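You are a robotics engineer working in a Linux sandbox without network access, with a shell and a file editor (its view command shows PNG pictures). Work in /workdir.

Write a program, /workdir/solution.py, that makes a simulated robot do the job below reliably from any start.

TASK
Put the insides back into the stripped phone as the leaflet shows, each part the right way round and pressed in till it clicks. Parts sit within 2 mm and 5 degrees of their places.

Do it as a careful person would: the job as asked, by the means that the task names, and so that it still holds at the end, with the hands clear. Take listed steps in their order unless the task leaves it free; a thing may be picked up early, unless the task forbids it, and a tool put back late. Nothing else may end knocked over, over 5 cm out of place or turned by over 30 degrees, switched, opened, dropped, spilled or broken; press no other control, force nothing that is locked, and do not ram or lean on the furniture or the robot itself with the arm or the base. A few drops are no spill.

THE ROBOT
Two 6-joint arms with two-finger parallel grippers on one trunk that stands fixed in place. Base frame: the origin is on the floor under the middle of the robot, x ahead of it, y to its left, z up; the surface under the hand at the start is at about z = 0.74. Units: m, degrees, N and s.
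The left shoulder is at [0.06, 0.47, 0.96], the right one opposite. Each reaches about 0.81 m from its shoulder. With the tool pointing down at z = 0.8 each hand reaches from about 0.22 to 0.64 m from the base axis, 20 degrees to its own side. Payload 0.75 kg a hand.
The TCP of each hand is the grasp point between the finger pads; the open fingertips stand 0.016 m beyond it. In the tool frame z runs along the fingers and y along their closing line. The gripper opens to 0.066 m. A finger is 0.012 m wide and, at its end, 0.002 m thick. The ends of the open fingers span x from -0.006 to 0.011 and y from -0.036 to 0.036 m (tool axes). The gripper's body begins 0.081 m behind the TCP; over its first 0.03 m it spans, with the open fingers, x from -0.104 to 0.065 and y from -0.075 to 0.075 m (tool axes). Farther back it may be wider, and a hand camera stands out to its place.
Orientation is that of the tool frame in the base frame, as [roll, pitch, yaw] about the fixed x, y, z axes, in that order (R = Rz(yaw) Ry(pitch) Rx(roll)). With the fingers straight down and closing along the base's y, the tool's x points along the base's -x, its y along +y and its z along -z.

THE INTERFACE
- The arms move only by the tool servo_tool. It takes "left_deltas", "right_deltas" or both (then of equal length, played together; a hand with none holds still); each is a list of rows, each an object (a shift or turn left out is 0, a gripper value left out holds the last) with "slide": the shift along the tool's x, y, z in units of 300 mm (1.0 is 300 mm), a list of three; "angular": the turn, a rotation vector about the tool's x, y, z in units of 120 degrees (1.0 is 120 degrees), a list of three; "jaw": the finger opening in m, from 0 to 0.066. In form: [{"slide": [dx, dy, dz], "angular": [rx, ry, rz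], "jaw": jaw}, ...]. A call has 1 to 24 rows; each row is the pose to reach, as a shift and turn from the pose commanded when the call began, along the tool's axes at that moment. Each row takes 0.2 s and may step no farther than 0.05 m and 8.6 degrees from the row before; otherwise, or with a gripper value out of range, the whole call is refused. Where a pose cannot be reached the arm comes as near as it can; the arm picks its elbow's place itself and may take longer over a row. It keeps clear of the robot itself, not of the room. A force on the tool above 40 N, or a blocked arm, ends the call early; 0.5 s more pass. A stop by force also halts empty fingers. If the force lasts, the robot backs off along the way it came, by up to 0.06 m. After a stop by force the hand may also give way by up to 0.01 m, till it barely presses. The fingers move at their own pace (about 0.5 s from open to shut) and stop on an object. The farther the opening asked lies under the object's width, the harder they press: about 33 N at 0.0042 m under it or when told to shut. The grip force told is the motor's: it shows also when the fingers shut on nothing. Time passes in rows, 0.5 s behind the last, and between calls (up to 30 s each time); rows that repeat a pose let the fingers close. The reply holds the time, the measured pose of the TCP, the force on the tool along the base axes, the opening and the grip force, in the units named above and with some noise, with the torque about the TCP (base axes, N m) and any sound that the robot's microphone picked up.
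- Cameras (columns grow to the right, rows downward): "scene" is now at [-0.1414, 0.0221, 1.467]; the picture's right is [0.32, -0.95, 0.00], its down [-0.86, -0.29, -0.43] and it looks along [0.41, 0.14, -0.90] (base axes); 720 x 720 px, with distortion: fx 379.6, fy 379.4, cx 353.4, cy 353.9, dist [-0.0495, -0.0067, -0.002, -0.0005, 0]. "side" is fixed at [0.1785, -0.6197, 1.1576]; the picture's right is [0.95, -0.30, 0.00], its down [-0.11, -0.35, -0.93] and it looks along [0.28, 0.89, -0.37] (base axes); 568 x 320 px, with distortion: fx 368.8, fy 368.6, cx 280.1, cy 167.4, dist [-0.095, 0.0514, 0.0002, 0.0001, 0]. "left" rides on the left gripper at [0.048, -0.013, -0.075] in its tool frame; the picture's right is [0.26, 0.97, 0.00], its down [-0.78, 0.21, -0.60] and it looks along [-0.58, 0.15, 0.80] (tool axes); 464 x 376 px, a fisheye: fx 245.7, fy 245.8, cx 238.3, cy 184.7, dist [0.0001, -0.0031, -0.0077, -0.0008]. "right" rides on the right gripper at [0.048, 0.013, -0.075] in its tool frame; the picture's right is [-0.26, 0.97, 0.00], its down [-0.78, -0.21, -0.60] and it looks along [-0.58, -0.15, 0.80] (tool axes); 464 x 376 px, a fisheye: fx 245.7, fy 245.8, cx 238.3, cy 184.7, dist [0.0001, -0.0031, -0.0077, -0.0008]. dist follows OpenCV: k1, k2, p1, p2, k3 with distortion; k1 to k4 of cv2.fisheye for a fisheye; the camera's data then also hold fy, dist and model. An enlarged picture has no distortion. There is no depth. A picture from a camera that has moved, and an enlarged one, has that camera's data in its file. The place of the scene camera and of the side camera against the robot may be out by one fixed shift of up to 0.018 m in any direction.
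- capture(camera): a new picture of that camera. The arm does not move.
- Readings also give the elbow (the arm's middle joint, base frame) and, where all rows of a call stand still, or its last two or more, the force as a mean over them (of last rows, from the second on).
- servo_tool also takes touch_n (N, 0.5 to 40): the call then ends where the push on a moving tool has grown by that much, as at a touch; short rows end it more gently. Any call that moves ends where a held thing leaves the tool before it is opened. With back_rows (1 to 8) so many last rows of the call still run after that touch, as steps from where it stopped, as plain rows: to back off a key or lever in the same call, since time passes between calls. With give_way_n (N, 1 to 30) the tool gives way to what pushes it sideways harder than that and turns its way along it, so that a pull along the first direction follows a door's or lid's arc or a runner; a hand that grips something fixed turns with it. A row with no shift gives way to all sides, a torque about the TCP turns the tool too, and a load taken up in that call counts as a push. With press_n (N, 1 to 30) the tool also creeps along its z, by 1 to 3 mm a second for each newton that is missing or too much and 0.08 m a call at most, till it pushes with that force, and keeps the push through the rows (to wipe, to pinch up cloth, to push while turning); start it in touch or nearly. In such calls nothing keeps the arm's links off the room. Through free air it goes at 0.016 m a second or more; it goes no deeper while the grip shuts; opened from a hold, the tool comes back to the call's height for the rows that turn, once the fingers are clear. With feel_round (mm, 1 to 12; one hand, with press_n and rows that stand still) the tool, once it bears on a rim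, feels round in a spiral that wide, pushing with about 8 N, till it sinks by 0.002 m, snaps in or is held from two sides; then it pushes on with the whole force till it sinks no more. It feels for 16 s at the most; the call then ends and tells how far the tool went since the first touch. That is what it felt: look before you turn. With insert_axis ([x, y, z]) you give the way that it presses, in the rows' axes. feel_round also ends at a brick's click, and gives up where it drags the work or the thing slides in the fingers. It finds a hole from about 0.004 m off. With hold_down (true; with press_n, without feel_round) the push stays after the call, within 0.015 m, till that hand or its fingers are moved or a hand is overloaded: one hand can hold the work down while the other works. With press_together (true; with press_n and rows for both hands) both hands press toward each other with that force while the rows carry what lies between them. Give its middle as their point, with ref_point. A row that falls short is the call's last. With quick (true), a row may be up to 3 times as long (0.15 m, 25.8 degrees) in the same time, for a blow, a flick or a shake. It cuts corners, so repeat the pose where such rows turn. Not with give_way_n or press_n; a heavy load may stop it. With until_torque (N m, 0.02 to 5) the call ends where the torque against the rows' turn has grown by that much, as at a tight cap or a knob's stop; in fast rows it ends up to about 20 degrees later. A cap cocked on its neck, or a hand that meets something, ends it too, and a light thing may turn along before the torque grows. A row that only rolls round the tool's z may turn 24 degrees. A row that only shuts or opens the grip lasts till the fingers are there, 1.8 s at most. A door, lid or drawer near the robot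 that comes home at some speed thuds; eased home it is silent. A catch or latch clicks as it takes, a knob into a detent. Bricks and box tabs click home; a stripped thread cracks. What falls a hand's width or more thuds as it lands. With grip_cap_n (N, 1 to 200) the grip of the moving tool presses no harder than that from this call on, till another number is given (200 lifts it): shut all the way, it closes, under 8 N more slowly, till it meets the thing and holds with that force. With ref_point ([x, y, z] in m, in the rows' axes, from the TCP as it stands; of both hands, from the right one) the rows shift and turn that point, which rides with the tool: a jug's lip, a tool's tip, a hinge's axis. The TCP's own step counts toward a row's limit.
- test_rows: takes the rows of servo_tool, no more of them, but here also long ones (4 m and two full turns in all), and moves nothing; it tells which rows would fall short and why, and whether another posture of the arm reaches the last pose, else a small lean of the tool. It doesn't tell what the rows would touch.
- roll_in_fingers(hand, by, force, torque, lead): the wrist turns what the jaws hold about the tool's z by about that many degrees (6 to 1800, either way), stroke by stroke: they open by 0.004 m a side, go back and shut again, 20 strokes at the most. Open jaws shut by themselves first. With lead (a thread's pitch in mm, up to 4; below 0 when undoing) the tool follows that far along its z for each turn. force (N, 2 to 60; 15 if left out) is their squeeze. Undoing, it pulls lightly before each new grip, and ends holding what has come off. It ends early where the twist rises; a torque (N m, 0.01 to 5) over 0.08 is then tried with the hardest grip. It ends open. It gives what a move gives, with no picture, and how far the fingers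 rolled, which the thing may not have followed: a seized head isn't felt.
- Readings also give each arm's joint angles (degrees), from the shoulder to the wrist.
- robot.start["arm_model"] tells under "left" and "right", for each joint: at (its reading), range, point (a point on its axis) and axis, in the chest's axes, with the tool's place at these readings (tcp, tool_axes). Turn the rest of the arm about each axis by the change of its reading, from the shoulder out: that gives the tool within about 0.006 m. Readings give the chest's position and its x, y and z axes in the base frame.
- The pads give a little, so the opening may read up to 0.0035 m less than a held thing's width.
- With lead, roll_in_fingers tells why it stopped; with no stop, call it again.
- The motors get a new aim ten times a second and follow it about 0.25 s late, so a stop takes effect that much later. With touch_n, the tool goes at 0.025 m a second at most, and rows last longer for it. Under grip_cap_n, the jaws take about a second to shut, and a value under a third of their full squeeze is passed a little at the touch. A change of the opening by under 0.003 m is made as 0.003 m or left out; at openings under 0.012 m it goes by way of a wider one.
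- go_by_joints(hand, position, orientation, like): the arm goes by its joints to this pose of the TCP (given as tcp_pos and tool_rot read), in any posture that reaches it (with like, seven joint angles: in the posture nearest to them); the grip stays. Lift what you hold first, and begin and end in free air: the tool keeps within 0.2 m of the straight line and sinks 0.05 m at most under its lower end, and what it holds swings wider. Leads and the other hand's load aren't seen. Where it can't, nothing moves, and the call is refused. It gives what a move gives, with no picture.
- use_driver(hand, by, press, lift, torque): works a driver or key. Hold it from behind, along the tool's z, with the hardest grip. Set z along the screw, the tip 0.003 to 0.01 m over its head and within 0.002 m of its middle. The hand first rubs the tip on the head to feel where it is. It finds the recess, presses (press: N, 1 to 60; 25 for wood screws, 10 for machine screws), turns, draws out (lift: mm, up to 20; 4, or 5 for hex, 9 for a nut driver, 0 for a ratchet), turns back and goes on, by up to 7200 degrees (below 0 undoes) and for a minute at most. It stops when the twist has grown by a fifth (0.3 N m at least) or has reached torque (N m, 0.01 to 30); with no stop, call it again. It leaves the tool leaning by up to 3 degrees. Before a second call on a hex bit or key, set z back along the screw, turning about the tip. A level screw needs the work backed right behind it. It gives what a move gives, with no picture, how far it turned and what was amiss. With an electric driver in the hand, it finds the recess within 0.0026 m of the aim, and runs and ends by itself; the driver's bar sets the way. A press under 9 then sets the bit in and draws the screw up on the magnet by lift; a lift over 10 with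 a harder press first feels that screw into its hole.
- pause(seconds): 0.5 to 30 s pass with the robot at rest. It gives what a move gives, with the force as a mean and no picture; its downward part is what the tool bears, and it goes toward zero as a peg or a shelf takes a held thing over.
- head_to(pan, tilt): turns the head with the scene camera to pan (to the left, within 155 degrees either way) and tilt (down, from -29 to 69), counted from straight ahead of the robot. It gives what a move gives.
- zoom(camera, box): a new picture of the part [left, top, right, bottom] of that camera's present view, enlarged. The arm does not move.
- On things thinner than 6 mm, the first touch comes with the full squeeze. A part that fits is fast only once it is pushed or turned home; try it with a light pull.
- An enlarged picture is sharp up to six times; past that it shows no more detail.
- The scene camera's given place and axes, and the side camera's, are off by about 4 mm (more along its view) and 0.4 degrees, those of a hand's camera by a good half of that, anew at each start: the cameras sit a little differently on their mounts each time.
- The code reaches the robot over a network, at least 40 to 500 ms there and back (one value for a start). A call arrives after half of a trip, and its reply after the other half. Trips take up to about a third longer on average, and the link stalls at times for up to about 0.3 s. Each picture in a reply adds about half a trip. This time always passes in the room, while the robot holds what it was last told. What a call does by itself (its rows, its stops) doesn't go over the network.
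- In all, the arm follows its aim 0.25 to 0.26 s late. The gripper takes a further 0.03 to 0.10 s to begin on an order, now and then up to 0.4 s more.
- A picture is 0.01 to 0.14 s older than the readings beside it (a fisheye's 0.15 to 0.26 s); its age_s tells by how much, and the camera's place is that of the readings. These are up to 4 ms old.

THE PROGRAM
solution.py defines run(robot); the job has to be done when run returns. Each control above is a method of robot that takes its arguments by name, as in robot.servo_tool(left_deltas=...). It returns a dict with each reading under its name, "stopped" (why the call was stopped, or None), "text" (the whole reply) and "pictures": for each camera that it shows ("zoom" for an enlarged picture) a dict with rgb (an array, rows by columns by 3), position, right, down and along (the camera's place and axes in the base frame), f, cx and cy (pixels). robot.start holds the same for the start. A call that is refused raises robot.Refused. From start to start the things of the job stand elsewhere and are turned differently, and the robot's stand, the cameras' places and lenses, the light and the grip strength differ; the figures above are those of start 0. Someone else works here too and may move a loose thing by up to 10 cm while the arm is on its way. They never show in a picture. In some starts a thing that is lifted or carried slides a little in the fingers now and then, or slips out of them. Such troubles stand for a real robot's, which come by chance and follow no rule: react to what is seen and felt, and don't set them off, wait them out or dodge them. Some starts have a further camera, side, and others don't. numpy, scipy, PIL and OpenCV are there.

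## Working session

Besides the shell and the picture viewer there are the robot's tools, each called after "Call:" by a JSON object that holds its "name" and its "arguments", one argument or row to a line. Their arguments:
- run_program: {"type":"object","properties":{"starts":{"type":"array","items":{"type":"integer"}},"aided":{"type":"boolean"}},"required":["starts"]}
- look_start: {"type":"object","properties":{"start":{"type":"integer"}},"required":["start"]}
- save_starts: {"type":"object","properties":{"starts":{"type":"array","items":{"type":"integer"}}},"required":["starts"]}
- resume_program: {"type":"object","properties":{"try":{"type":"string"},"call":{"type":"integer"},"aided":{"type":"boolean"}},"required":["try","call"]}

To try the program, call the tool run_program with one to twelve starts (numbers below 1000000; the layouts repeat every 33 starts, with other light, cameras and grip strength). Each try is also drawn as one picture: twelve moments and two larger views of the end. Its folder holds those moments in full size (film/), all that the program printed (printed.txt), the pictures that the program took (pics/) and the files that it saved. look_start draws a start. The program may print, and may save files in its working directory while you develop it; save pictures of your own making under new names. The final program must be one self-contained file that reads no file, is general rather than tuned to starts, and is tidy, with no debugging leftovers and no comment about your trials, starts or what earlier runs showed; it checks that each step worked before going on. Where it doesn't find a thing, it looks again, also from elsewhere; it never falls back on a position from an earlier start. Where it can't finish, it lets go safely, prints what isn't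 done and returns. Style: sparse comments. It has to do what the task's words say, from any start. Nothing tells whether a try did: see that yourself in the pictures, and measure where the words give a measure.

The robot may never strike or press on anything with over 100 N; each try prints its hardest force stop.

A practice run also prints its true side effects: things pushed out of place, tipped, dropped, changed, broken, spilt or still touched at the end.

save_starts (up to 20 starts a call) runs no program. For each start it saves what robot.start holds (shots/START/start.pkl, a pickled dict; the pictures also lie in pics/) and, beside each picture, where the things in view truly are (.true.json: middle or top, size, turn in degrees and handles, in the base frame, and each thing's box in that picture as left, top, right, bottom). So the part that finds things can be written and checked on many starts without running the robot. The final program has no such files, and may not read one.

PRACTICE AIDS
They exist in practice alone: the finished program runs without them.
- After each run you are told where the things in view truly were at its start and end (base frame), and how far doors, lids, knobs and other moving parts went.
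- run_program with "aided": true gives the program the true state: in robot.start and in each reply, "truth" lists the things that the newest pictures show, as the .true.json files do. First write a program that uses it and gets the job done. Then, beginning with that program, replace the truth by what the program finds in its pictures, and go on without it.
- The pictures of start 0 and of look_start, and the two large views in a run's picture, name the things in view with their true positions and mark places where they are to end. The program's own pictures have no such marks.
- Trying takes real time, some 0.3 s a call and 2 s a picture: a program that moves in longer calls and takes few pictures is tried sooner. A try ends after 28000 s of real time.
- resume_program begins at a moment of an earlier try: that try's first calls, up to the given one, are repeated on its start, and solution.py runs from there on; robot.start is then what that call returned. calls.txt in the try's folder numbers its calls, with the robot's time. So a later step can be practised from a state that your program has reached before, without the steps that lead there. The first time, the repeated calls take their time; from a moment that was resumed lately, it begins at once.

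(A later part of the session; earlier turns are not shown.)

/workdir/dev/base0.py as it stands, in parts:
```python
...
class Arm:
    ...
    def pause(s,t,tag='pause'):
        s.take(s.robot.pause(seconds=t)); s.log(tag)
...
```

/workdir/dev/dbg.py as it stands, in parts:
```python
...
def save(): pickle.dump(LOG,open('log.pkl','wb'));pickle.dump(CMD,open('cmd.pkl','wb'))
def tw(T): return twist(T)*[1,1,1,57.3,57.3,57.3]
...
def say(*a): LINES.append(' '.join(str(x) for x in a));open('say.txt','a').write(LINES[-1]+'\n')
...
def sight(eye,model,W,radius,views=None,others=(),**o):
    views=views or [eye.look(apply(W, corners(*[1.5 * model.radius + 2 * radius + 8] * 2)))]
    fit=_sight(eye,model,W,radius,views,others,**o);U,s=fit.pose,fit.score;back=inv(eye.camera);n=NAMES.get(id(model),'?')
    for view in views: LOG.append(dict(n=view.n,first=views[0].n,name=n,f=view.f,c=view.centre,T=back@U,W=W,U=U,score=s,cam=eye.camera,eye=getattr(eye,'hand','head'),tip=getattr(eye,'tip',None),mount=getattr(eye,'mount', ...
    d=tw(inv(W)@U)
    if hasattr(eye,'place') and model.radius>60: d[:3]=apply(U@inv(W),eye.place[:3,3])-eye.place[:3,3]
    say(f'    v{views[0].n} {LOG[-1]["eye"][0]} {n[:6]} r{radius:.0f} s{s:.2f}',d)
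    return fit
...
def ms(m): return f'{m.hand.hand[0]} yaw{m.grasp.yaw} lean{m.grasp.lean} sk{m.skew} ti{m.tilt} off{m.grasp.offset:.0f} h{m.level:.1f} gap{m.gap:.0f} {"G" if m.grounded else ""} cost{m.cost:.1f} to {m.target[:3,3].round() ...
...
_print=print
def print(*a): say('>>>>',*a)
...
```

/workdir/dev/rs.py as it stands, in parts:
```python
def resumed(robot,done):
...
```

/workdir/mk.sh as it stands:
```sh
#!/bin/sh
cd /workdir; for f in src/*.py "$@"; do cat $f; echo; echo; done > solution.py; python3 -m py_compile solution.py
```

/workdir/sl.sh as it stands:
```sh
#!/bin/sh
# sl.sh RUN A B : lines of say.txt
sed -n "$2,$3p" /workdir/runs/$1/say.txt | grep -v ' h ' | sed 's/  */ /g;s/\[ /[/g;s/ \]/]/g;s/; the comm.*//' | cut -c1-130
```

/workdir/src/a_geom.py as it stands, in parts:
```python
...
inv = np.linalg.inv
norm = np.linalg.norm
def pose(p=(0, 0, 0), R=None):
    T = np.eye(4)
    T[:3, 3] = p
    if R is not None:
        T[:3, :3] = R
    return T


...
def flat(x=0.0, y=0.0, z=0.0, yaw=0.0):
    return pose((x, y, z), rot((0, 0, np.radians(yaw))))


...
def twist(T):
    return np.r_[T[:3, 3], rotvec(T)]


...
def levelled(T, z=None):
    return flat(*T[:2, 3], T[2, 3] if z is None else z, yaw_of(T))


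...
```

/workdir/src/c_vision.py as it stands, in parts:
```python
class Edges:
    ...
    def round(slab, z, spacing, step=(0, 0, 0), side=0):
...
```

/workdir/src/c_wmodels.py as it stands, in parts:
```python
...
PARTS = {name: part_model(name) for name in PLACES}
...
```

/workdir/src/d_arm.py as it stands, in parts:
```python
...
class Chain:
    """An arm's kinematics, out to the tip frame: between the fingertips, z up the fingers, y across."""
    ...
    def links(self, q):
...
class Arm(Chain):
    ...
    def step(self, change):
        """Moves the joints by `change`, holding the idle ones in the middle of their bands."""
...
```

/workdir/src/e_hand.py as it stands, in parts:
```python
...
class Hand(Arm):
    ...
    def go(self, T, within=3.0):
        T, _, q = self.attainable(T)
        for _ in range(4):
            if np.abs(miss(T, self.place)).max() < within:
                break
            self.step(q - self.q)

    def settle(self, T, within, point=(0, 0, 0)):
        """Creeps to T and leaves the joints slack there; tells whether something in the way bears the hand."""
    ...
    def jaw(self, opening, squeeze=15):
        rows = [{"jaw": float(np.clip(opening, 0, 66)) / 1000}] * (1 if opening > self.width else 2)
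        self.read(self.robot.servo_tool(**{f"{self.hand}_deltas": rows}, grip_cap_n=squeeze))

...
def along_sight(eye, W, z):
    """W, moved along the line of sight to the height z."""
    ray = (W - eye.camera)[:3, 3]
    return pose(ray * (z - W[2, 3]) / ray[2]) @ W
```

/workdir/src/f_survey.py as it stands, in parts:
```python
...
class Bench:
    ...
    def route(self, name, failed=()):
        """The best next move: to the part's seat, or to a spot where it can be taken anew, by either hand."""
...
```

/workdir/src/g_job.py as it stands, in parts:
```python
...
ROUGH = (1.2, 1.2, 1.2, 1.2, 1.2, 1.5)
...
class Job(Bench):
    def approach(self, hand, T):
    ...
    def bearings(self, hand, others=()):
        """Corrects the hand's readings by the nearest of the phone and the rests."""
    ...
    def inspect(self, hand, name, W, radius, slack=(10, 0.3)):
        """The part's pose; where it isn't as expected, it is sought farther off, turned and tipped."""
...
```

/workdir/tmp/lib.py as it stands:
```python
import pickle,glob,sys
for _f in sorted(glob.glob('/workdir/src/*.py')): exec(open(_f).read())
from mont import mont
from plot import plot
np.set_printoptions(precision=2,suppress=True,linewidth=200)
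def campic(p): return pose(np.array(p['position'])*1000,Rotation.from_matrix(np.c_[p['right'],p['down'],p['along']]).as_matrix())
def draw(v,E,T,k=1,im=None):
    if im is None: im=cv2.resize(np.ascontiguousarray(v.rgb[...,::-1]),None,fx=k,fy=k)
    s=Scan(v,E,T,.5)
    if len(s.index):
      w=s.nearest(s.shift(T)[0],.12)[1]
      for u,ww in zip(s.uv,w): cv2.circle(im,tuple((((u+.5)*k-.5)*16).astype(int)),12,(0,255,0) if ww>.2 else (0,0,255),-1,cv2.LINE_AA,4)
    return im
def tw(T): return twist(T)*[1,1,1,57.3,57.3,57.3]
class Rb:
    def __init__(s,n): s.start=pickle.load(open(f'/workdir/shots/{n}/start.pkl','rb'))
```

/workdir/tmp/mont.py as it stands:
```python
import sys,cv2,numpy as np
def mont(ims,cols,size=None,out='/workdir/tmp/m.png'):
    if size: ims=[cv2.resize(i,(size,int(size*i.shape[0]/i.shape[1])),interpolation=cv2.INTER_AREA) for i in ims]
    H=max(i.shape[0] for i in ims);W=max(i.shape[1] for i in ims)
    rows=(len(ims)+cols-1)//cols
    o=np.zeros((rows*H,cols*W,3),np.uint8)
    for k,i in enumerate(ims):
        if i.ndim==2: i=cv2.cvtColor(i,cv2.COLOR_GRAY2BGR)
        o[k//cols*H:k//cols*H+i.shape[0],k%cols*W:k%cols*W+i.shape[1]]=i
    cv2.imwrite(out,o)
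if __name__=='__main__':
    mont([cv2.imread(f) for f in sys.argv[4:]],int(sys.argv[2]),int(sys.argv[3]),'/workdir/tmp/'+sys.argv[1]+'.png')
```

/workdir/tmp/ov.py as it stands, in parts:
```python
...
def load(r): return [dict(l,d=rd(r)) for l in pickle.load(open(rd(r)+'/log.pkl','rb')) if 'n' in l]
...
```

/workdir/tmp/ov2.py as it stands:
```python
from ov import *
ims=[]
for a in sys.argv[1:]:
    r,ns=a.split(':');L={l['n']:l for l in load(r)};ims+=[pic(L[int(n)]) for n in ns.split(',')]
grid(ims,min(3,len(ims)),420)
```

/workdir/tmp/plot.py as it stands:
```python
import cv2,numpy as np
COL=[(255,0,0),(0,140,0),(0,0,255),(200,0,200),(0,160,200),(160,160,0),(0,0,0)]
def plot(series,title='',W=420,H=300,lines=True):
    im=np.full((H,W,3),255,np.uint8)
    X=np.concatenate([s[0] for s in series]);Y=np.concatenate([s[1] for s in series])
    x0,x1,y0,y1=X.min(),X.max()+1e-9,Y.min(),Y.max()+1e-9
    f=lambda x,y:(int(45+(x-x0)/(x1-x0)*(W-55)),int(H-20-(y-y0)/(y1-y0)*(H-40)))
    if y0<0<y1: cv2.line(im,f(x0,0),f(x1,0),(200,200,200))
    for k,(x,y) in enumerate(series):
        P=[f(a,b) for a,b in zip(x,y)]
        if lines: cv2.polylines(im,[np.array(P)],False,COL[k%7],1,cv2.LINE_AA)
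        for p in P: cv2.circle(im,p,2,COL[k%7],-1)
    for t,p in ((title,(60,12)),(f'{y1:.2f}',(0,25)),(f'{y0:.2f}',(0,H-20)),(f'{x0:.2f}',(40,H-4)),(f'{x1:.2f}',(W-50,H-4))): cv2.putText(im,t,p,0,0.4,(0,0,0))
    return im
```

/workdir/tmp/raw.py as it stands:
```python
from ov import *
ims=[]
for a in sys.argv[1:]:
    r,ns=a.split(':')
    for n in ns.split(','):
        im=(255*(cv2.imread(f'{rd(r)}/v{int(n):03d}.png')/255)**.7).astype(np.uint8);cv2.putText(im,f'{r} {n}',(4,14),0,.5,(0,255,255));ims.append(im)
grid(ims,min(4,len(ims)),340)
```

View /workdir/tmp/m.png

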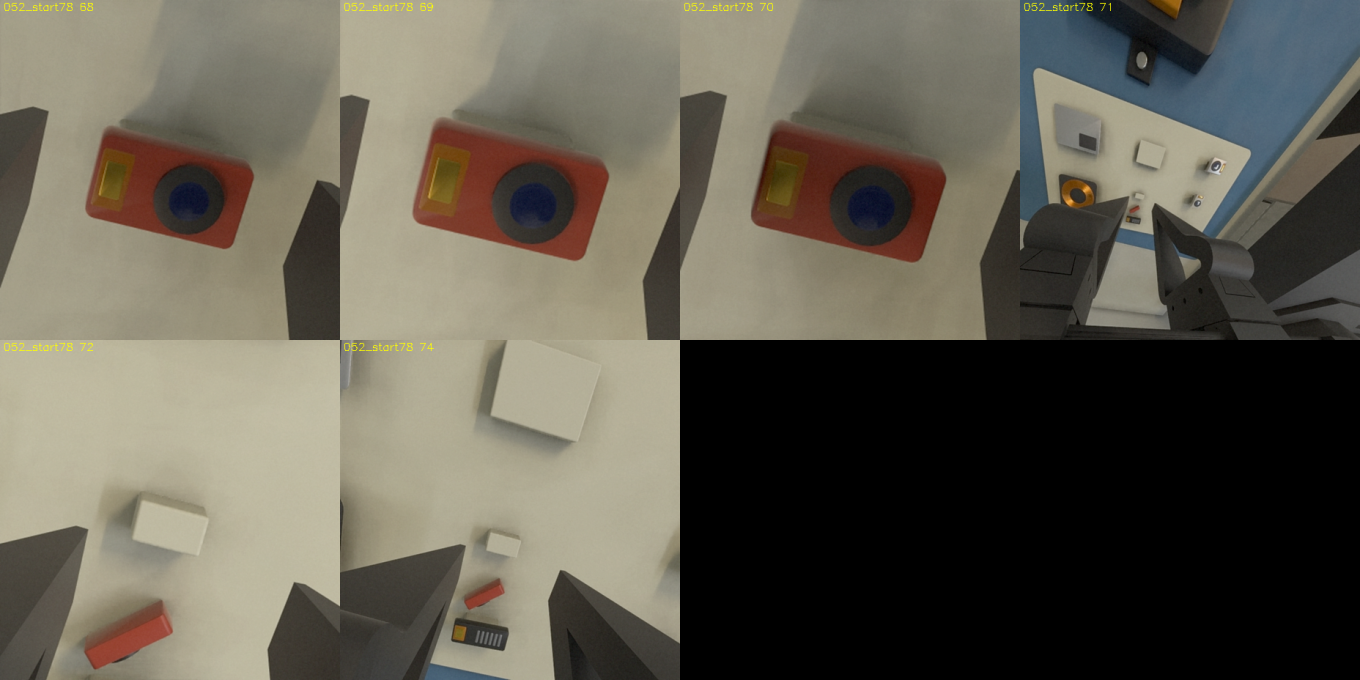

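```bash
cd /workdir && cat dev/rs.py dev/am.py | head -70; cat > solution.py <<'E'
import numpy as np, cv2
def run(robot):
    s=robot.start
    print(s.get('text','')[:1500])
    p=robot.zoom(camera='left',box=[170,120,310,260])['pictures']['zoom']
    cv2.imwrite('z.png',np.array(p['rgb'])[...,::-1])
E
cd tmp; python3 - <<'E'
from lib import *
import pickle
C=pickle.load(open('../runs/052_start78/cmd.pkl','rb'))
st=pickle.load(open('../shots/0/start.pkl','rb'))
ch=Chain(st['arm_model']['left'],pose(1000*np.array(st['chest position']),np.transpose(st['chest axes'])))
L=pickle.load(open('../runs/052_start78/log.pkl','rb'))
e=[x for x in L if x['n']==70][0]
print(e['tip'][:3,3], e['U'][:3,3], (e['cam']@inv(e['mount']))[:3,3])
print(twist(inv(e['cam']@inv(e['mount']))@e['U']))
for i,c in enumerate(C):
    if c[0]=='left' and len(c)>8 and norm(ch.links(c[8])[0][:3,3]-e['tip'][:3,3])<.3 or c[0]=='left' and norm(ch.links(c[1])[0][:3,3]-e['tip'][:3,3])<8: print(i,ch.links(c[1])[0][:3,3].round(2),ch.links(c[8])[0][:3,3].round(2))
E
```

```text
def resumed(robot,done):
    robot.start.update(AM);robot.start.update(robot.pause(seconds=.5))
    robot.start['pictures']={h:robot.capture(camera=h)['pictures'][h] for h in ('left','right','scene')}
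    job=Job(robot)
    for hand in job.hands:
        hand.go(flat(z=50)@hand.place);job.park(hand)
    job.seated={n:seat(n) for n in list(PLACES)[:done]}
    job.find_phone();job.survey();job.last=flat()
    return job
AM={'arm_model': {'left': {'at': [19.59, -13.33, 0.01, 103.97, 0.0, 89.91, 19.51], 'range': [[-175.0, 175.0], [-104.0, 70.0], [0.0, 0.0], [2.0, 178.0], [-175.0, 175.0], [-105.0, 126.0], [-175.0, 175.0]], 'point': [[0.06, 0.47, -0.048], [0.06, 0.47, 0.0], [0.06, 0.47, 0.0], [0.0494, 0.4738, 0.3056], [0.2379, 0.4067, 0.3034], [0.3321, 0.3732, 0.3023], [0.3311, 0.3735, 0.1976]], 'axis': [[0.0, 0.0, -1.0], [0.3353, 0.9421, 0.0], [0.0, 0.0, 0.0], [0.3353, 0.9421, 0.0], [-0.942, 0.3353, 0.0112], [0.3353, 0.9421, 0.0], [0.009, -0.0032, 1.0]], 'slides': [False, False, False, False, False, False, False], 'tcp': [0.3303, 0.3738, 0.1026], 'tool_axes': [[-1.0, 0.0006, 0.0082], [0.0006, 1.0, 0.0032], [-0.0082, 0.0032, -1.0]]}, 'right': {'at': [66.37, 52.81, 0.0, 23.69, 0.06, 104.44, 66.23], 'range': [[-175.0, 175.0], [-104.0, 70.0], [0.0, 0.0], [2.0, 178.0], [-175.0, 175.0], [-105.0, 126.0], [-175.0, 175.0]], 'point': [[0.06, -0.47, -0.0481], [0.06, -0.47, 0.0], [0.06, -0.47, 0.0], [0.1702, -0.2181, 0.1339], [0.2482, -0.0399, 0.1806], [0.2871, 0.0492, 0.204], [0.2864, 0.0477, 0.0992]], 'axis': [[0.0, 0.0, 1.0], [-0.9162, 0.4008, 0.0], [0.0, 0.0, 0.0], [-0.9162, 0.4008, 0.0], [0.3897, 0.8908, 0.2335], [-0.9163, 0.4006, 0.0009], [-0.0074, -0.0146, -0.9999]], 'slides': [False, False, False, False, False, False, False], 'tcp': [0.2857, 0.0463, 0.0043], 'tool_axes': [[-1.0, -0.0018, 0.0066], [-0.0019, 0.9999, -0.0145], [-0.0066, -0.0146, -0.9999]]}}, 'chest position': [-0.0, 0.0001, 0.9602], 'chest axes': [[1.0, 0.0, 0.0], [0.0, 1.0, 0.0], [0.0, 0.0, 1.0]]}
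[388.   343.8  765.19] [-223.13  -34.93   -7.  ] [-224.21  -34.14   -4.94]
[ 1.37 -0.86 -1.85  0.01 -0.17 -0.  ]
194 [388.08 344.21 765.85] [386.86 344.4  763.96]
195 [386.86 344.4  763.96] [386.63 344.52 764.27]
196 [386.63 344.52 764.27] [387.14 344.32 764.68]
197 [387.14 344.32 764.68] [387.14 344.32 764.68]
198 [387.14 344.32 764.68] [387.14 344.22 764.68]
199 [387.14 344.22 764.68] [387.14 344.22 764.68]
200 [387.14 344.22 764.68] [388.17 343.72 765.36]
201 [388.17 343.72 765.36] [388.17 343.72 765.36]
202 [387.94 344.26 765.49] [387.84 344.57 767.08]
203 [387.84 344.57 767.08] [388.51 342.93 805.63]
```

Call:
{"name": "resume_program", "arguments": {
  "try": "052_start78",
  "call": 328
}}

```text
start 78: the program ran to its end; ended at 412 s after 1 calls; force stops 0; side effects: none; picture: runs/053_start78/film.png
truly, at the start (base frame, m): main board middle [0.394, 0.291, 0.765], turned -85.0 degrees; charging board middle [0.466, -0.045, 0.765], turned -92.0 degrees; earpiece middle [0.387, 0.376, 0.766], turned -85.0 degrees; front camera middle [0.39, 0.341, 0.766], turned -85.0 degrees; main camera middle [0.315, 0.275, 0.767], turned -85.0 degrees; wide camera middle [0.308, 0.365, 0.767], turned -85.0 degrees; zoom camera middle [0.312, 0.32, 0.767], turned 5.0 degrees; loudspeaker middle [0.385, -0.045, 0.765], turned -92.0 degrees; vibration motor middle [0.384, -0.09, 0.765], turned -2.0 degrees; phone battery middle [0.463, -0.119, 0.766], turned -92.0 degrees; board shield middle [0.474, 0.297, 0.764], turned -85.0 degrees; speaker cover middle [0.383, -0.134, 0.764], turned -92.0 degrees; charging coil middle [0.468, 0.367, 0.764], turned -85.0 degrees; stripped phone frame middle [0.432, 0.118, 0.774], turned -88.0 degrees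; short parts rest middle [0.429, -0.092, 0.757], turned -92.0 degrees; long parts rest middle [0.391, 0.327, 0.757], turned -85.0 degrees
truly, at the end (base frame, m): main board middle [0.422, 0.163, 0.775], turned -89.0 degrees; charging board middle [0.433, 0.052, 0.775], turned -89.0 degrees; earpiece middle [0.387, 0.377, 0.766], turned -83.0 degrees; front camera middle [0.39, 0.362, 0.76], turned -35.0 degrees; main camera middle [0.315, 0.275, 0.767], turned -85.0 degrees; wide camera middle [0.308, 0.365, 0.767], turned -85.0 degrees; zoom camera middle [0.312, 0.32, 0.767], turned 5.0 degrees; loudspeaker middle [0.385, -0.045, 0.765], turned -92.0 degrees; vibration motor middle [0.384, -0.09, 0.765], turned -2.0 degrees; phone battery middle [0.463, -0.119, 0.766], turned -92.0 degrees; board shield middle [0.474, 0.297, 0.764], turned -85.0 degrees; speaker cover middle [0.383, -0.134, 0.764], turned -92.0 degrees; charging coil middle [0.468, 0.367, 0.764], turned -85.0 degrees; long parts rest middle [0.391, 0.327, 0.757], turned -85.0 degrees; stripped phone frame middle [0.432, 0.118, 0.774], turned -89.0 degrees; yellow lead middle [0.318, -0.46, 0.753]
t: 411.0
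left_tcp_pos: [0.3891, 0.3383, 0.7806]
left_tool_rot: [-178.3, -8.7, 98.6]
left_ft_force: [-0.6, 0.8, -0.7]
left_mean force: [0.43, -0.23, -0.75]
left_moment: [-0.04, -0.14, -0.05]
left_gripper_width: 0.0
left_gripper_force: 0.1
left_joint angles: [25.4, 25.1, 0.0, 114.5, -8.7, 47.1, -49.6]
left_elbow: [0.224, 0.3919, 1.2059]
right_tcp_pos: [0.3231, -0.4698, 1.0024]
right_tool_rot: [-180.0, 1.3, -180.0]
right_ft_force: [2.4, -0.9, 0.5]
right_mean force: [2.94, 0.24, 0.56]
right_moment: [0.03, -0.09, -0.04]
right_gripper_width: 0.0655
right_gripper_force: 0.2
right_joint angles: [0.0, -17.8, 0.0, 119.6, 0.0, 76.9, 0.0]
right_elbow: [0.025, -0.47, 1.264]
left joints allow a turn about the tool's z of: [120.0, -220.0]
chest position: [0.0, 0.0, 0.96]
chest axes: [[1.0, 0.0, 0.0], [0.0, 1.0, 0.0], [0.0, 0.0, 1.0]]
head pan, tilt: [5.3, 51.4]
```

```bash
cd /workdir && cat src/b_models.py; cat > solution.py <<'E'
import numpy as np, cv2
def run(robot):
    def pic(n):
        p=robot.zoom(camera='left',box=[190,130,310,250])['pictures']['zoom']
        cv2.imwrite(f'v{n:03d}.png',np.array(p['rgb'])[...,::-1])
    def show(r): print(r['left_tcp_pos'],r['left_gripper_width'],r['left_gripper_force'])
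    show(robot.pause(seconds=.5));pic(1)
    for n,w in enumerate((.020,.0165,0)):
        show(robot.servo_tool(left_deltas=[{'jaw':w}]*2,grip_cap_n=15));pic(n+2)
E
```

```text
ORANGE, GOLD, BLACK, GLASS = (230, 125, 40), (200, 160, 50), (45, 42, 45), (55, 55, 110)
STEEL, GREY, WHITE = (175, 170, 180), (130, 128, 132), (205, 198, 198)


def plug(y, w, h, z):
    return [(0, y, w, h, 0, z, z, ORANGE), (0, y, 0.61 * w, 0.65 * h, 0, z + 0.15, z + 0.2, GOLD)]


def grille(y, w, count, z):
    return [(0, y + 1.81 * i, w, 0.86, 0, z, z, GREY) for i in range(count)]


def camera_module(w, h, top, colour, lens):
    return [(0, 0, w, h, 1, 0.25, top - 1.15, colour), (0, 2, lens, lens, lens, top - 0.65, top - 0.3, BLACK),
            (0, 2, 0.567 * lens, 0.567 * lens, lens, top + 0.15, top + 0.15, GLASS)
            ] + plug(2 - h / 2, 0.69 * w, 3.27, top - 0.85)


# Each part is a stack of slabs (x, y, width, length, corner radius, foot, top, colour), its body first.
SHAPES = {
    "main board": [(0, 0, 34, 46, 1, 1.1, 1.95, (40, 110, 65)), (-4, -12, 18, 11, 0.3, 3.4, 3.5, STEEL),
                   (3, 8, 14, 14, 0.3, 2.1, 3.35, BLACK), (12.5, -12, 3, 11, 0, 3.5, 3.5, GOLD),
                   (-11, 17, 7, 3, 0, 3.5, 3.5, GOLD)],
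    "charging board": [(0, 0, 11, 54, 1, 1.1, 1.85, (45, 80, 150)), (0, -17, 5, 5, 0.3, 2.25, 3.15, BLACK),
                       (1.5, 0, 8, 9, 0.3, 3.25, 3.3, STEEL), (-2, 18, 3, 9, 0, 3.3, 3.3, GOLD)],
    "earpiece": [(0, 0, 9, 22, 1, 0.4, 4.45, BLACK)] + plug(8.2, 6.2, 4.4, 4.65) + grille(-8, 5.35, 6, 4.6),
    "front camera": camera_module(9, 16, 5, (170, 50, 40), 7.3),
    "main camera": camera_module(15, 18, 7, (150, 145, 155), 11.33),
    "wide camera": camera_module(13, 18, 6.5, (170, 135, 40), 10.5),
    "zoom camera": camera_module(12, 18, 6.5, WHITE, 9.7),
    "loudspeaker": [(0, 0, 13, 34, 1, 0.6, 3.35, BLACK)] + plug(14.15, 9, 4.4, 3.6) + grille(-14.1, 7.8, 10, 3.55),
    "vibration motor": [(0, 0, 13, 24, 1, 0.25, 3.2, WHITE)] + plug(-9.2, 8.95, 4.35, 3.45),
    "battery": [(0, 0, 67.8, 57.8, 2, 0.8, 3.7, BLACK), (-28, 0, 10, 56, 1, 4.25, 4.3, (230, 190, 40))],
    "board shield": [(0, 0, 32, 44, 1.5, 0.9, 1.3, STEEL), (-7, -10, 12, 18, 1, 1.5, 1.5, BLACK)],
    "speaker cover": [(0, 0, 25, 56, 2, 0.9, 1.25, GREY), (6, -17, 8, 14, 1, 1.4, 1.4, GOLD)],
    "charging coil": [(0, 0, 46, 46, 5, 0.2, 1.0, BLACK), (0, 0, 40.85, 40.85, 41, 1.15, 1.15, ORANGE),
                      (0, 0, 20.9, 20.9, 21, 1.2, 1.2, BLACK), (-19, -17, 6, 8, 0, 1.15, 1.15, ORANGE)],
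}

# The leaflet's order, and each part's place in the phone's frame.
PLACES = {
    "main board": (-45, -9.5), "charging board": (67, 0), "front camera": (-68.5, -22), "earpiece": (-68.5, 1),
    "main camera": (-65, 24.5), "wide camera": (-49, 24.5), "zoom camera": (-34.5, 24.5),
    "vibration motor": (53, 19), "loudspeaker": (53, -15), "battery": (9.5, 0),
    "charging coil": (9.5, 0), "speaker cover": (59.7, 0), "board shield": (-45, -9.5),
}
COVERS = {"charging coil": 7.3, "speaker cover": 6.6, "board shield": 6.6}
FLOOR, RIBS, RIM = 3.0, 4.8, 7.5
MAT, PLATE, PEDESTAL = -20.0, -15.3, -7.0
REST_SIZES = ((150, 250), (150, 180))
DECK = (380, 1500, 838)  # the plate that bears the arms, in the base frame
LET_GO = 3.3
PROUD = 1.2
DROP = 3.1
HEADROOM = 1.3
```

Call:
{"name": "resume_program", "arguments": {
  "try": "052_start78",
  "call": 327
}}

```text
start 78: the program ran to its end; ended at 418 s after 8 calls; force stops 0; side effects: ph selfie is still touched; picture: runs/054_start78/film.png
truly, at the start (base frame, m): main board middle [0.394, 0.291, 0.765], turned -85.0 degrees; charging board middle [0.466, -0.045, 0.765], turned -92.0 degrees; earpiece middle [0.387, 0.376, 0.766], turned -85.0 degrees; front camera middle [0.39, 0.341, 0.766], turned -85.0 degrees; main camera middle [0.315, 0.275, 0.767], turned -85.0 degrees; wide camera middle [0.308, 0.365, 0.767], turned -85.0 degrees; zoom camera middle [0.312, 0.32, 0.767], turned 5.0 degrees; loudspeaker middle [0.385, -0.045, 0.765], turned -92.0 degrees; vibration motor middle [0.384, -0.09, 0.765], turned -2.0 degrees; phone battery middle [0.463, -0.119, 0.766], turned -92.0 degrees; board shield middle [0.474, 0.297, 0.764], turned -85.0 degrees; speaker cover middle [0.383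, -0.134, 0.764], turned -92.0 degrees; charging coil middle [0.468, 0.367, 0.764], turned -85.0 degrees; stripped phone frame middle [0.432, 0.118, 0.774], turned -88.0 degrees; short parts rest middle [0.429, -0.092, 0.757], turned -92.0 degrees; long parts rest middle [0.391, 0.327, 0.757], turned -85.0 degrees
truly, at the end (base frame, m): main board middle [0.422, 0.163, 0.775], turned -89.0 degrees; charging board middle [0.433, 0.052, 0.775], turned -89.0 degrees; earpiece middle [0.387, 0.376, 0.766], turned -85.0 degrees; front camera middle [0.391, 0.341, 0.767], turned -85.0 degrees; main camera middle [0.315, 0.275, 0.767], turned -85.0 degrees; wide camera middle [0.308, 0.365, 0.767], turned -85.0 degrees; zoom camera middle [0.312, 0.32, 0.767], turned 5.0 degrees; loudspeaker middle [0.385, -0.045, 0.765], turned -92.0 degrees; vibration motor middle [0.384, -0.09, 0.765], turned -2.0 degrees; phone battery middle [0.463, -0.119, 0.766], turned -92.0 degrees; board shield middle [0.474, 0.297, 0.764], turned -85.0 degrees; speaker cover middle [0.383, -0.134, 0.764], turned -92.0 degrees; charging coil middle [0.468, 0.367, 0.764], turned -85.0 degrees; long parts rest middle [0.391, 0.327, 0.757], turned -85.0 degrees; stripped phone frame middle [0.432, 0.118, 0.774], turned -89.0 degrees; yellow lead middle [0.318, -0.46, 0.753]
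[0.3896, 0.3377, 0.7805] 0.0266 0.0
[0.3898, 0.3375, 0.7805] 0.0216 0.1
[0.3903, 0.3373, 0.7803] 0.0166 0.0
[0.3893, 0.3377, 0.7806] 0.0151 15.6
```

```bash
cd /workdir/tmp && python3 raw.py 054_start78:1,2,3,4
```

```text
(no output)
```

View /workdir/tmp/m.png

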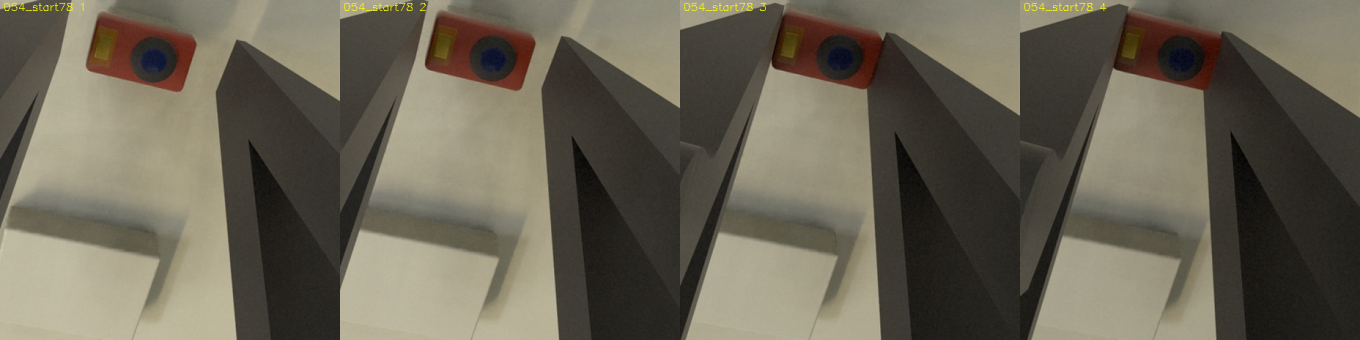

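```bash
cd /workdir && cat > solution.py <<'E'
import numpy as np, cv2
def run(robot):
    def pic(n):
        p=robot.zoom(camera='left',box=[180,90,300,210])['pictures']['zoom']
        cv2.imwrite(f'v{n:03d}.png',np.array(p['rgb'])[...,::-1])
    def show(r): print(r['t'],r['left_tcp_pos'],r['left_gripper_width'],r['left_gripper_force'])
    for n in range(4):
        show(robot.servo_tool(left_deltas=[{'jaw':0}]*2,grip_cap_n=15));pic(2*n+1)
        show(robot.servo_tool(left_deltas=[{'jaw':.026}],grip_cap_n=15));pic(2*n+2)
E
```

```text
(no output)
```

Call:
{"name": "resume_program", "arguments": {
  "try": "052_start78",
  "call": 327
}}

```text
start 78: the program ran to its end; ended at 428 s after 16 calls; force stops 0; side effects: none; picture: runs/055_start78/film.png
truly, at the start (base frame, m): main board middle [0.394, 0.291, 0.765], turned -85.0 degrees; charging board middle [0.466, -0.045, 0.765], turned -92.0 degrees; earpiece middle [0.387, 0.376, 0.766], turned -85.0 degrees; front camera middle [0.39, 0.341, 0.766], turned -85.0 degrees; main camera middle [0.315, 0.275, 0.767], turned -85.0 degrees; wide camera middle [0.308, 0.365, 0.767], turned -85.0 degrees; zoom camera middle [0.312, 0.32, 0.767], turned 5.0 degrees; loudspeaker middle [0.385, -0.045, 0.765], turned -92.0 degrees; vibration motor middle [0.384, -0.09, 0.765], turned -2.0 degrees; phone battery middle [0.463, -0.119, 0.766], turned -92.0 degrees; board shield middle [0.474, 0.297, 0.764], turned -85.0 degrees; speaker cover middle [0.383, -0.134, 0.764], turned -92.0 degrees; charging coil middle [0.468, 0.367, 0.764], turned -85.0 degrees; stripped phone frame middle [0.432, 0.118, 0.774], turned -88.0 degrees; short parts rest middle [0.429, -0.092, 0.757],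 turned -92.0 degrees; long parts rest middle [0.391, 0.327, 0.757], turned -85.0 degrees
truly, at the end (base frame, m): main board middle [0.422, 0.163, 0.775], turned -89.0 degrees; charging board middle [0.433, 0.052, 0.775], turned -89.0 degrees; earpiece middle [0.387, 0.377, 0.766], turned -83.0 degrees; front camera middle [0.39, 0.362, 0.76], turned -35.0 degrees; main camera middle [0.315, 0.275, 0.767], turned -85.0 degrees; wide camera middle [0.308, 0.365, 0.767], turned -85.0 degrees; zoom camera middle [0.312, 0.32, 0.767], turned 5.0 degrees; loudspeaker middle [0.385, -0.045, 0.765], turned -92.0 degrees; vibration motor middle [0.384, -0.09, 0.765], turned -2.0 degrees; phone battery middle [0.463, -0.119, 0.766], turned -92.0 degrees; board shield middle [0.474, 0.297, 0.764], turned -85.0 degrees; speaker cover middle [0.383, -0.134, 0.764], turned -92.0 degrees; charging coil middle [0.468, 0.367, 0.764], turned -85.0 degrees; long parts rest middle [0.391, 0.327, 0.757], turned -85.0 degrees; stripped phone frame middle [0.432, 0.118, 0.774], turned -89.0 degrees; yellow lead middle [0.318, -0.46, 0.753]
410.9 [0.3891, 0.3383, 0.7806] 0.0 0.1
412.9 [0.3891, 0.3383, 0.7806] 0.0259 0.1
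415.6 [0.3891, 0.3382, 0.7806] 0.0 6.0
417.5 [0.3891, 0.3382, 0.7806] 0.0259 0.1
420.3 [0.3891, 0.3382, 0.7806] 0.0 0.2
422.3 [0.3891, 0.3382, 0.7806] 0.0259 0.0
425.1 [0.3896, 0.3379, 0.7805] 0.0 5.5
427.0 [0.3892, 0.337, 0.7805] 0.0259 0.0
```

```bash
cd /workdir
cat > dev/e20.py <<'E'
def run(robot):
    job=resumed(robot,2);name='front camera'
    move=job.route(name);hand=move.hand;say(ms(move))
    job.approach(hand,job.loose[name]@move.T);hand.jaw(26);job.bearings(hand)
    W=job.inspect(hand,name,job.loose[name],12)
    hand.go(flat(z=14)@W@move.T);hand.settle(flat(z=9)@W@move.T,ROUGH)
    W=job.inspect(hand,name,W,4);W=job.inspect(hand,name,along_sight(hand,W,-7),2,(0.03,.3))
    out=[]
    try:
      for i in range(48):
        mode='ABCD'[i%4];dy=0.9*(-1)**(i+i//4)
        hand.settle(levelled(W,-7)@flat(0,dy,0.2)@move.T,(.5,.4,.3,.7,.7,1.2))
        W=job.inspect(hand,name,levelled(W,-7),3,(0.03,.3));rel=tw(inv(W@move.T)@hand.place)[:3];P=hand.place;held=inv(P)@W
        if mode=='A': hand.jaw(0)
        if mode=='B': hand.jaw(0,5);w=hand.width;hand.jaw(0,15)
        if mode=='C': hand.jaw(18.5);hand.jaw(0)
        if mode=='D': hand.jaw(13.5)
        U=sight(hand,PARTS[name],W,3,slack=(2,8)).pose
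        _print(mode,rel.round(1),'w',round(hand.width,1),round(float(hand.squeeze)),'hand',tw(inv(P)@hand.place)[:3].round(1),'part',tw(inv(held)@inv(hand.place)@U).round(1))
        if not hand.holding: break
        hand.step(np.zeros(6));hand.jaw(26)
        W=job.inspect(hand,name,levelled(W,-7),4,(0.03,.3))
    except Setback as e: _print(e)
    save()
E
./mk.sh dev/dbg.py dev/am.py dev/rs.py dev/e20.py
```

```text
(no output)
```

Call:
{"name": "resume_program", "arguments": {
  "try": "052_start78",
  "call": 327
}}

```text
start 78: the program ran to its end; ended at 1305 s after 754 calls; force stops 0; side effects: none; picture: runs/056_start78/film.png
truly, at the start (base frame, m): main board middle [0.394, 0.291, 0.765], turned -85.0 degrees; charging board middle [0.466, -0.045, 0.765], turned -92.0 degrees; earpiece middle [0.387, 0.376, 0.766], turned -85.0 degrees; front camera middle [0.39, 0.341, 0.766], turned -85.0 degrees; main camera middle [0.315, 0.275, 0.767], turned -85.0 degrees; wide camera middle [0.308, 0.365, 0.767], turned -85.0 degrees; zoom camera middle [0.312, 0.32, 0.767], turned 5.0 degrees; loudspeaker middle [0.385, -0.045, 0.765], turned -92.0 degrees; vibration motor middle [0.384, -0.09, 0.765], turned -2.0 degrees; phone battery middle [0.463, -0.119, 0.766], turned -92.0 degrees; board shield middle [0.474, 0.297, 0.764], turned -85.0 degrees; speaker cover middle [0.383, -0.134, 0.764], turned -92.0 degrees; charging coil middle [0.468, 0.367, 0.764], turned -85.0 degrees; stripped phone frame middle [0.432, 0.118, 0.774], turned -88.0 degrees; short parts rest middle [0.429, -0.092, 0.757], turned -92.0 degrees; long parts rest middle [0.391, 0.327, 0.757], turned -85.0 degrees
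truly, at the end (base frame, m): main board middle [0.422, 0.163, 0.775], turned -89.0 degrees; charging board middle [0.433, 0.052, 0.775], turned -89.0 degrees; earpiece middle [0.387, 0.376, 0.766], turned -85.0 degrees; front camera middle [0.391, 0.342, 0.766], turned -84.0 degrees; main camera middle [0.315, 0.275, 0.767], turned -85.0 degrees; wide camera middle [0.308, 0.365, 0.767], turned -85.0 degrees; zoom camera middle [0.311, 0.32, 0.767], turned 5.0 degrees; loudspeaker middle [0.385, -0.045, 0.765], turned -92.0 degrees; vibration motor middle [0.384, -0.09, 0.765], turned -2.0 degrees; phone battery middle [0.463, -0.119, 0.766], turned -92.0 degrees; board shield middle [0.474, 0.297, 0.764], turned -85.0 degrees; speaker cover middle [0.383, -0.134, 0.764], turned -92.0 degrees; charging coil middle [0.468, 0.367, 0.764], turned -85.0 degrees; long parts rest middle [0.391, 0.327, 0.757], turned -85.0 degrees; stripped phone frame middle [0.432, 0.118, 0.774], turned -89.0 degrees; yellow lead middle [0.318, -0.46, 0.753]
 14 hand [0.4 0.3 0.2] part [ 0.9  1.4  0.3  4.9  0.1 -0.9]
D [-0.1 -1.2 -0.2] w 15.5 9 hand [ 0.2 -0.1  0. ] part [ 0.7 -0.6 -1.2  2.8 -2.1  1.1]
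A [-0.3 -0.7  0.2] w 15.1 15 hand [ 0.1 -0.1  0. ] part [ 0.3 -0.4 -0.4  1.6 -0.9  0.4]
B [0.2 0.8 0.4] w 15.1 15 hand [0. 0. 0.] part [ 0.8  1.3 -1.4  2.8 -4.   0.7]
C [ 0.3 -0.9  0.6] w 15.1 15 hand [0. 0. 0.] part [ 0.5 -0.5 -1.   1.9 -1.7  0.3]
D [0.1 0.6 0.3] w 15.5 8 hand [ 0.  0. -0.] part [ 0.7  1.2 -1.7  2.9 -3.8  0.7]
A [-0.2  1.   0.4] w 15.1 15 hand [ 0.3  0.2 -0.2] part [ 1.2  1.7 -1.1  3.5 -3.4  1.1]
B [-0.1 -1.1  0.1] w 15.1 14 hand [-0.4 -0.5  0. ] part [ 0.3 -0.5 -1.5  3.6 -2.3  0.8]
C [0.2 0.8 0.3] w 15.1 15 hand [-0.1  0.1 -0. ] part [-0.3  1.   0.5  1.1  0.5  0.3]
D [ 0.3 -0.6  0.5] w 15.5 9 hand [0.  0.1 0. ] part [ 0.4 -0.4 -0.1  1.3  0.1  0.3]
A [-0.2 -1.2 -0. ] w 15.1 15 hand [0.2 0.3 0. ] part [ 0.7 -0.6 -1.4  2.5 -3.2  0.5]
B [0.4 1.  0.2] w 15.1 14 hand [0. 0. 0.] part [ 0.1  1.2 -0.3  1.1 -0.3  0.3]
C [-0.4 -0.9  0.4] w 15.1 15 hand [-0.1  0.  -0. ] part [-0.2 -0.7  0.4  1.  -0.   0.4]
D [0.1 0.8 0.3] w 15.5 8 hand [ 0. -0.  0.] part [ 0.1  1.1 -0.1  1.6 -0.4  0.5]
A [-0.1  1.1  0.2] w 15.1 16 hand [-0.  -0.1  0. ] part [0.1 1.3 0.3 1.7 0.4 0.2]
B [-0.4 -1.4 -0. ] w 15.1 14 hand [0.2 0.2 0. ] part [-0.1 -1.2  0.3  0.5  0.6  1.1]
C [0.2 0.7 0.2] w 15.1 15 hand [ 0. -0.  0.] part [ 0.3  1.   0.1  2.3 -0.7 -0.7]
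D [ 0.2 -0.9 -0. ] w 15.5 9 hand [0. 0. 0.] part [ 0.3 -0.7 -0.3  1.3 -1.3  1. ]
A [ 0.2 -1.1  0.2] w 15.1 15 hand [0.2 0.5 0. ] part [-1.  -0.8 -0.1  1.8  0.2  0.6]
B [0.1 0.5 0.4] w 15.1 15 hand [-0.3  0.5  0.1] part [ 0.4  0.6  0.1  1.1  0.5 -0.2]
C [ 0.1 -1.4  0.5] w 15.1 15 hand [ 0.5  0.7 -0. ] part [-0.3 -1.2  0.6  1.4  0.5  0.6]
D [0.3 1.1 0.2] w 15.5 9 hand [ 0.  0. -0.] part [-0.1  1.3  0.1  1.   0.5  0.7]
A [0.2 0.8 0.1] w 15.1 15 hand [-0.3 -0.3 -0.1] part [0.4 1.  0.1 1.4 0.3 0.3]
B [ 0.  -1.   0.5] w 15.1 15 hand [-0. -0. -0.] part [-0.2 -0.8  0.2  1.5 -0.2  0.4]
C [-0.4  1.   0.1] w 15.1 15 hand [-0.1  0.6 -0. ] part [-0.7  1.2  0.5  1.   0.6  0.2]
D [-0.1 -0.8  0. ] w 15.5 9 hand [-0.6  0.2  0. ] part [ 0.4 -0.6 -0.1  1.3  0.3  0.2]
A [-0.  -0.6  0. ] w 15.1 15 hand [0.7 0.1 0.1] part [ 0.5 -0.4 -0.2  0.8 -0.4  0.5]
B [0.4 0.7 0.4] w 15.1 15 hand [-0.  0.  0.] part [ 0.4  0.9 -0.1  0.7  0.1 -1.4]
C [ 0.1 -0.7  0.5] w 15.1 14 hand [-0.  0. -0.] part [ 0.1 -0.6  0.   0.3 -0.5  0.7]
D [-0.1  1.1  0.3] w 15.5 10 hand [-0.  0. -0.] part [-0.   1.3  0.4  1.2  0.5  0.5]
```

```bash
cd /workdir && grep -h '!!' runs/0{27,28,36,52}*/say.txt | grep -v "'heard: snap'\]  " | sed 's/call [0-9]* t [0-9.]*//' | cut -c1-120 | sort | uniq -c | sort -rn | head -12; grep -c 'has been moved' runs/0{28,36,52}*/say.txt | grep -v ':0'; ./sl.sh 052_start93 118 240 | grep -v '^ F' | head -90
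```

```text
      1   !!  [] stopped in row 2 (right hand): the held thing left the tool; 30.6
      1   !!  [] stopped in row 2 (left hand): the held thing left the tool;  30.1
      1   !!  [] stopped (right hand): the force on the tool passed its limit 12.2
      1   !!  [] stopped (left hand): the held thing left the tool; the comma 5.8
      1   !!  [] stopped (left hand): the held thing left the tool; the comma 19.2
      1   !!  [] stopped (left hand): the held thing left the tool; the comma 18.9
      1   !!  [] stopped (left hand): the held thing left the tool; the comma 16.3
      1   !!  [] stopped (left hand): the held thing left the tool; the comma 10.2
      1   !!  [] stopped (left hand): the force on the tool passed its limit  10.7
      1   !!  ['heard: snap'] stopped (right hand): the force on the tool passed its limit 0.0
 v84 l frame r2 s0.89 [0.11 0.18 0.23 -0.12 0.06 -0.05]
 v86 l front r4 s0.75 [-0.4 0.14 -0. 0.16 0.13 -3.36]
 DRAG [-0.26 0.01]
 v87 l frame r2 s0.89 [0.06 -0.83 -0.06 -0.03 0.07 0.14]
 v89 l front r4 s0.59 [0.18 -3.39 0. -0.12 0.06 3.69]
 DRAG [0.2 3.3]
 v90 l frame r2 s0.88 [0.47 1.52 0.05 0.01 -0.01 -0.33]
 v92 l front r4 s0.59 [-0.08 0.1 0. -0.06 0.09 0.09]
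 DRAG [0.27 3.21]
 v93 l frame r2 s0.90 [-0.49 -0.01 0.09 -0.01 -0.05 0.08]
 v95 l front r4 s0.60 [0.19 0.25 0. -0.1 0.15 0.2]
 DRAG [0.08 2.96]
 v96 l frame r2 s0.89 [-0.28 0.43 -0.01 0.02 0.02 -0.42]
 v98 l front r4 s0.60 [-0.66 0.38 -0.01 -0.14 -0.2 0.38]
 DRAG [0.75 2.58]
 v99 l frame r2 s0.89 [0.06 -0.22 -0.02 -0.04 0.02 0.14]
 v101 l front r4 s0.61 [0.04 0.25 -0. -0.08 -0.17 -0.37]
 DRAG [0.71 2.33]
 v102 l frame r2 s0.89 [0.28 0.29 0.07 0.04 0.01 0.05]
 v104 l front r4 s0.62 [-0.02 0.06 -0. -0.15 -0.17 -0.04]
 DRAG [0.74 2.27]
 v105 l frame r2 s0.91 [0.27 -1.11 -0.06 -0.04 -0.04 0.58]
 v107 l front r4 s0.75 [0.82 1.95 -0. 0.15 0.19 -1.48]
 !! call 683 t 813.4 ['heard: snap'] 0.0
>>>> front camera: it doesn't click
## PICK earpiece l yaw270 lean15 sk0 ti0 off2 h2.1 gap10 cost0.2 to [-68. 1. 6.] call 688 real 509
```

```bash
cd /workdir && ./sl.sh 052_start93 100 150; cd tmp; python3 ov2.py 052_start93:86,89,104,107
```

```text
 v67 l front r4 s0.65 [-0.2 0.44 0.59 0.1 -0.01 0.09]
 v68 l front r2 s0.66 [-0.01 -0.01 0.01 -0.04 0.01 0.11]
 v69 l front r2 s0.61 [-0.19 0.19 0.01 -0.04 -0. -0.04]
 grip 8.0 24.0
 held [-0.85 -0.2 0.04 -0.31 0.32 0.59] call 398
 v70 l phone r7 s0.87 [0.01 0.88 -0.12 -0.36 -0.25 -0.17]
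 v71 l front r2 s0.50 [0.81 -0.1 -0.01 1.1 -0.11 -0.32]
 v72 l front r6 s0.50 [0.96 -0.35 -0.76 0.74 -0.85 -0.22]
 v73 l frame r2 s0.90 [-0.29 0.4 0.35 -0.06 0.15 -0.06]
 v75 l front r2 s0.52 [0.03 0.03 -0.01 0.45 -0.24 0.]
 v76 l front r6 s0.53 [0.13 -0.24 -0.7 -0.22 -0.58 0.09]
 v77 l frame r2 s0.91 [0.77 -0.59 0.22 -0. -0.04 -0.07]
 v79 l front r2 s0.52 [0. -0. -0.01 0.02 -0.07 0.02]
 v80 l front r6 s0.52 [0.08 -0.29 -0.69 -0.73 -0.18 0.1]
 v81 l frame r2 s0.91 [-0.02 -0.05 -0.01 0.01 0.01 0.02]
 == released [0.22 -0.04 -1.5 0. 0. 0.06] call 432
 PRESS
 v83 l phone r7 s0.84 [0.06 -0.15 0.63 0.07 0.06 -0.06]
 v84 l frame r2 s0.89 [0.11 0.18 0.23 -0.12 0.06 -0.05]
 v86 l front r4 s0.75 [-0.4 0.14 -0. 0.16 0.13 -3.36]
 DRAG [-0.26 0.01]
 F [-4.1 2.2 -0.2] at [0. 0.45 2.99]
 F [-3.6 0.7 -0.4] at [0.07 -0.08 2.37]
 F [3.8 -2.6 5.4] at [0.09 -0.24 -0.32]
 F [-0.4 -0.7 9.3] at [0.19 -0.27 -0.92]
 F [2.9 -2.3 9.5] at [0.09 -0.34 -0.92]
 F [2.4 -1.6 9.8] at [0.1 -0.25 -0.92]
 F [5.8 -4.4 13.] at [0.09 -0.36 -1.]
 F [6.2 -4.9 14.2] at [0.1 -0.35 -1.01]
 F [3.3 -2.3 8.6] at [-0.08 -0.31 -0.88]
 F [3.2 -2.2 0.1] at [-0.66 -0.82 -0.93]
 v87 l frame r2 s0.89 [0.06 -0.83 -0.06 -0.03 0.07 0.14]
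 v89 l front r4 s0.59 [0.18 -3.39 0. -0.12 0.06 3.69]
 DRAG [0.2 3.3]
 F [1. -0.7 0.5] at [0.12 -0.31 1.02]
 F [1.5 -1.1 6.3] at [-0.29 -0.89 0.4]
 F [-1.9 0.3 6.6] at [-0.29 -0.89 0.3]
 F [3.6 -2.3 12.8] at [-0.36 -0.87 -0.07]
 F [-3.4 1.7 12.4] at [-0.25 -0.66 -0.07]
 F [-5.9 4. 6.4] at [-0.07 -0.59 0.2]
 F [0.6 -0.1 9.7] at [0. 0.03 0.05]
 F [-0.2 -0.5 10.] at [0.21 0.32 0.05]
 F [-1.1 0.3 7.6] at [0.22 0.32 0.15]
 F [-4.6 1.8 7.4] at [0.33 0.51 0.15]
 F [-1.7 0.4 6.2] at [0.39 0.95 0.18]
 F [-3.8 1.3 6.1] at [0.41 1.24 0.19]
 F [-5.1 1.7 4.4] at [0.41 1.25 0.19]
 F [-2.3 0.9 0.3] at [-0.56 3.7 0.74]
 F [0.7 -0.5 -0.6] at [-0.66 3.8 0.55]
 v90 l frame r2 s0.88 [0.47 1.52 0.05 0.01 -0.01 -0.33]
 v92 l front r4 s0.59 [-0.08 0.1 0. -0.06 0.09 0.09]
```

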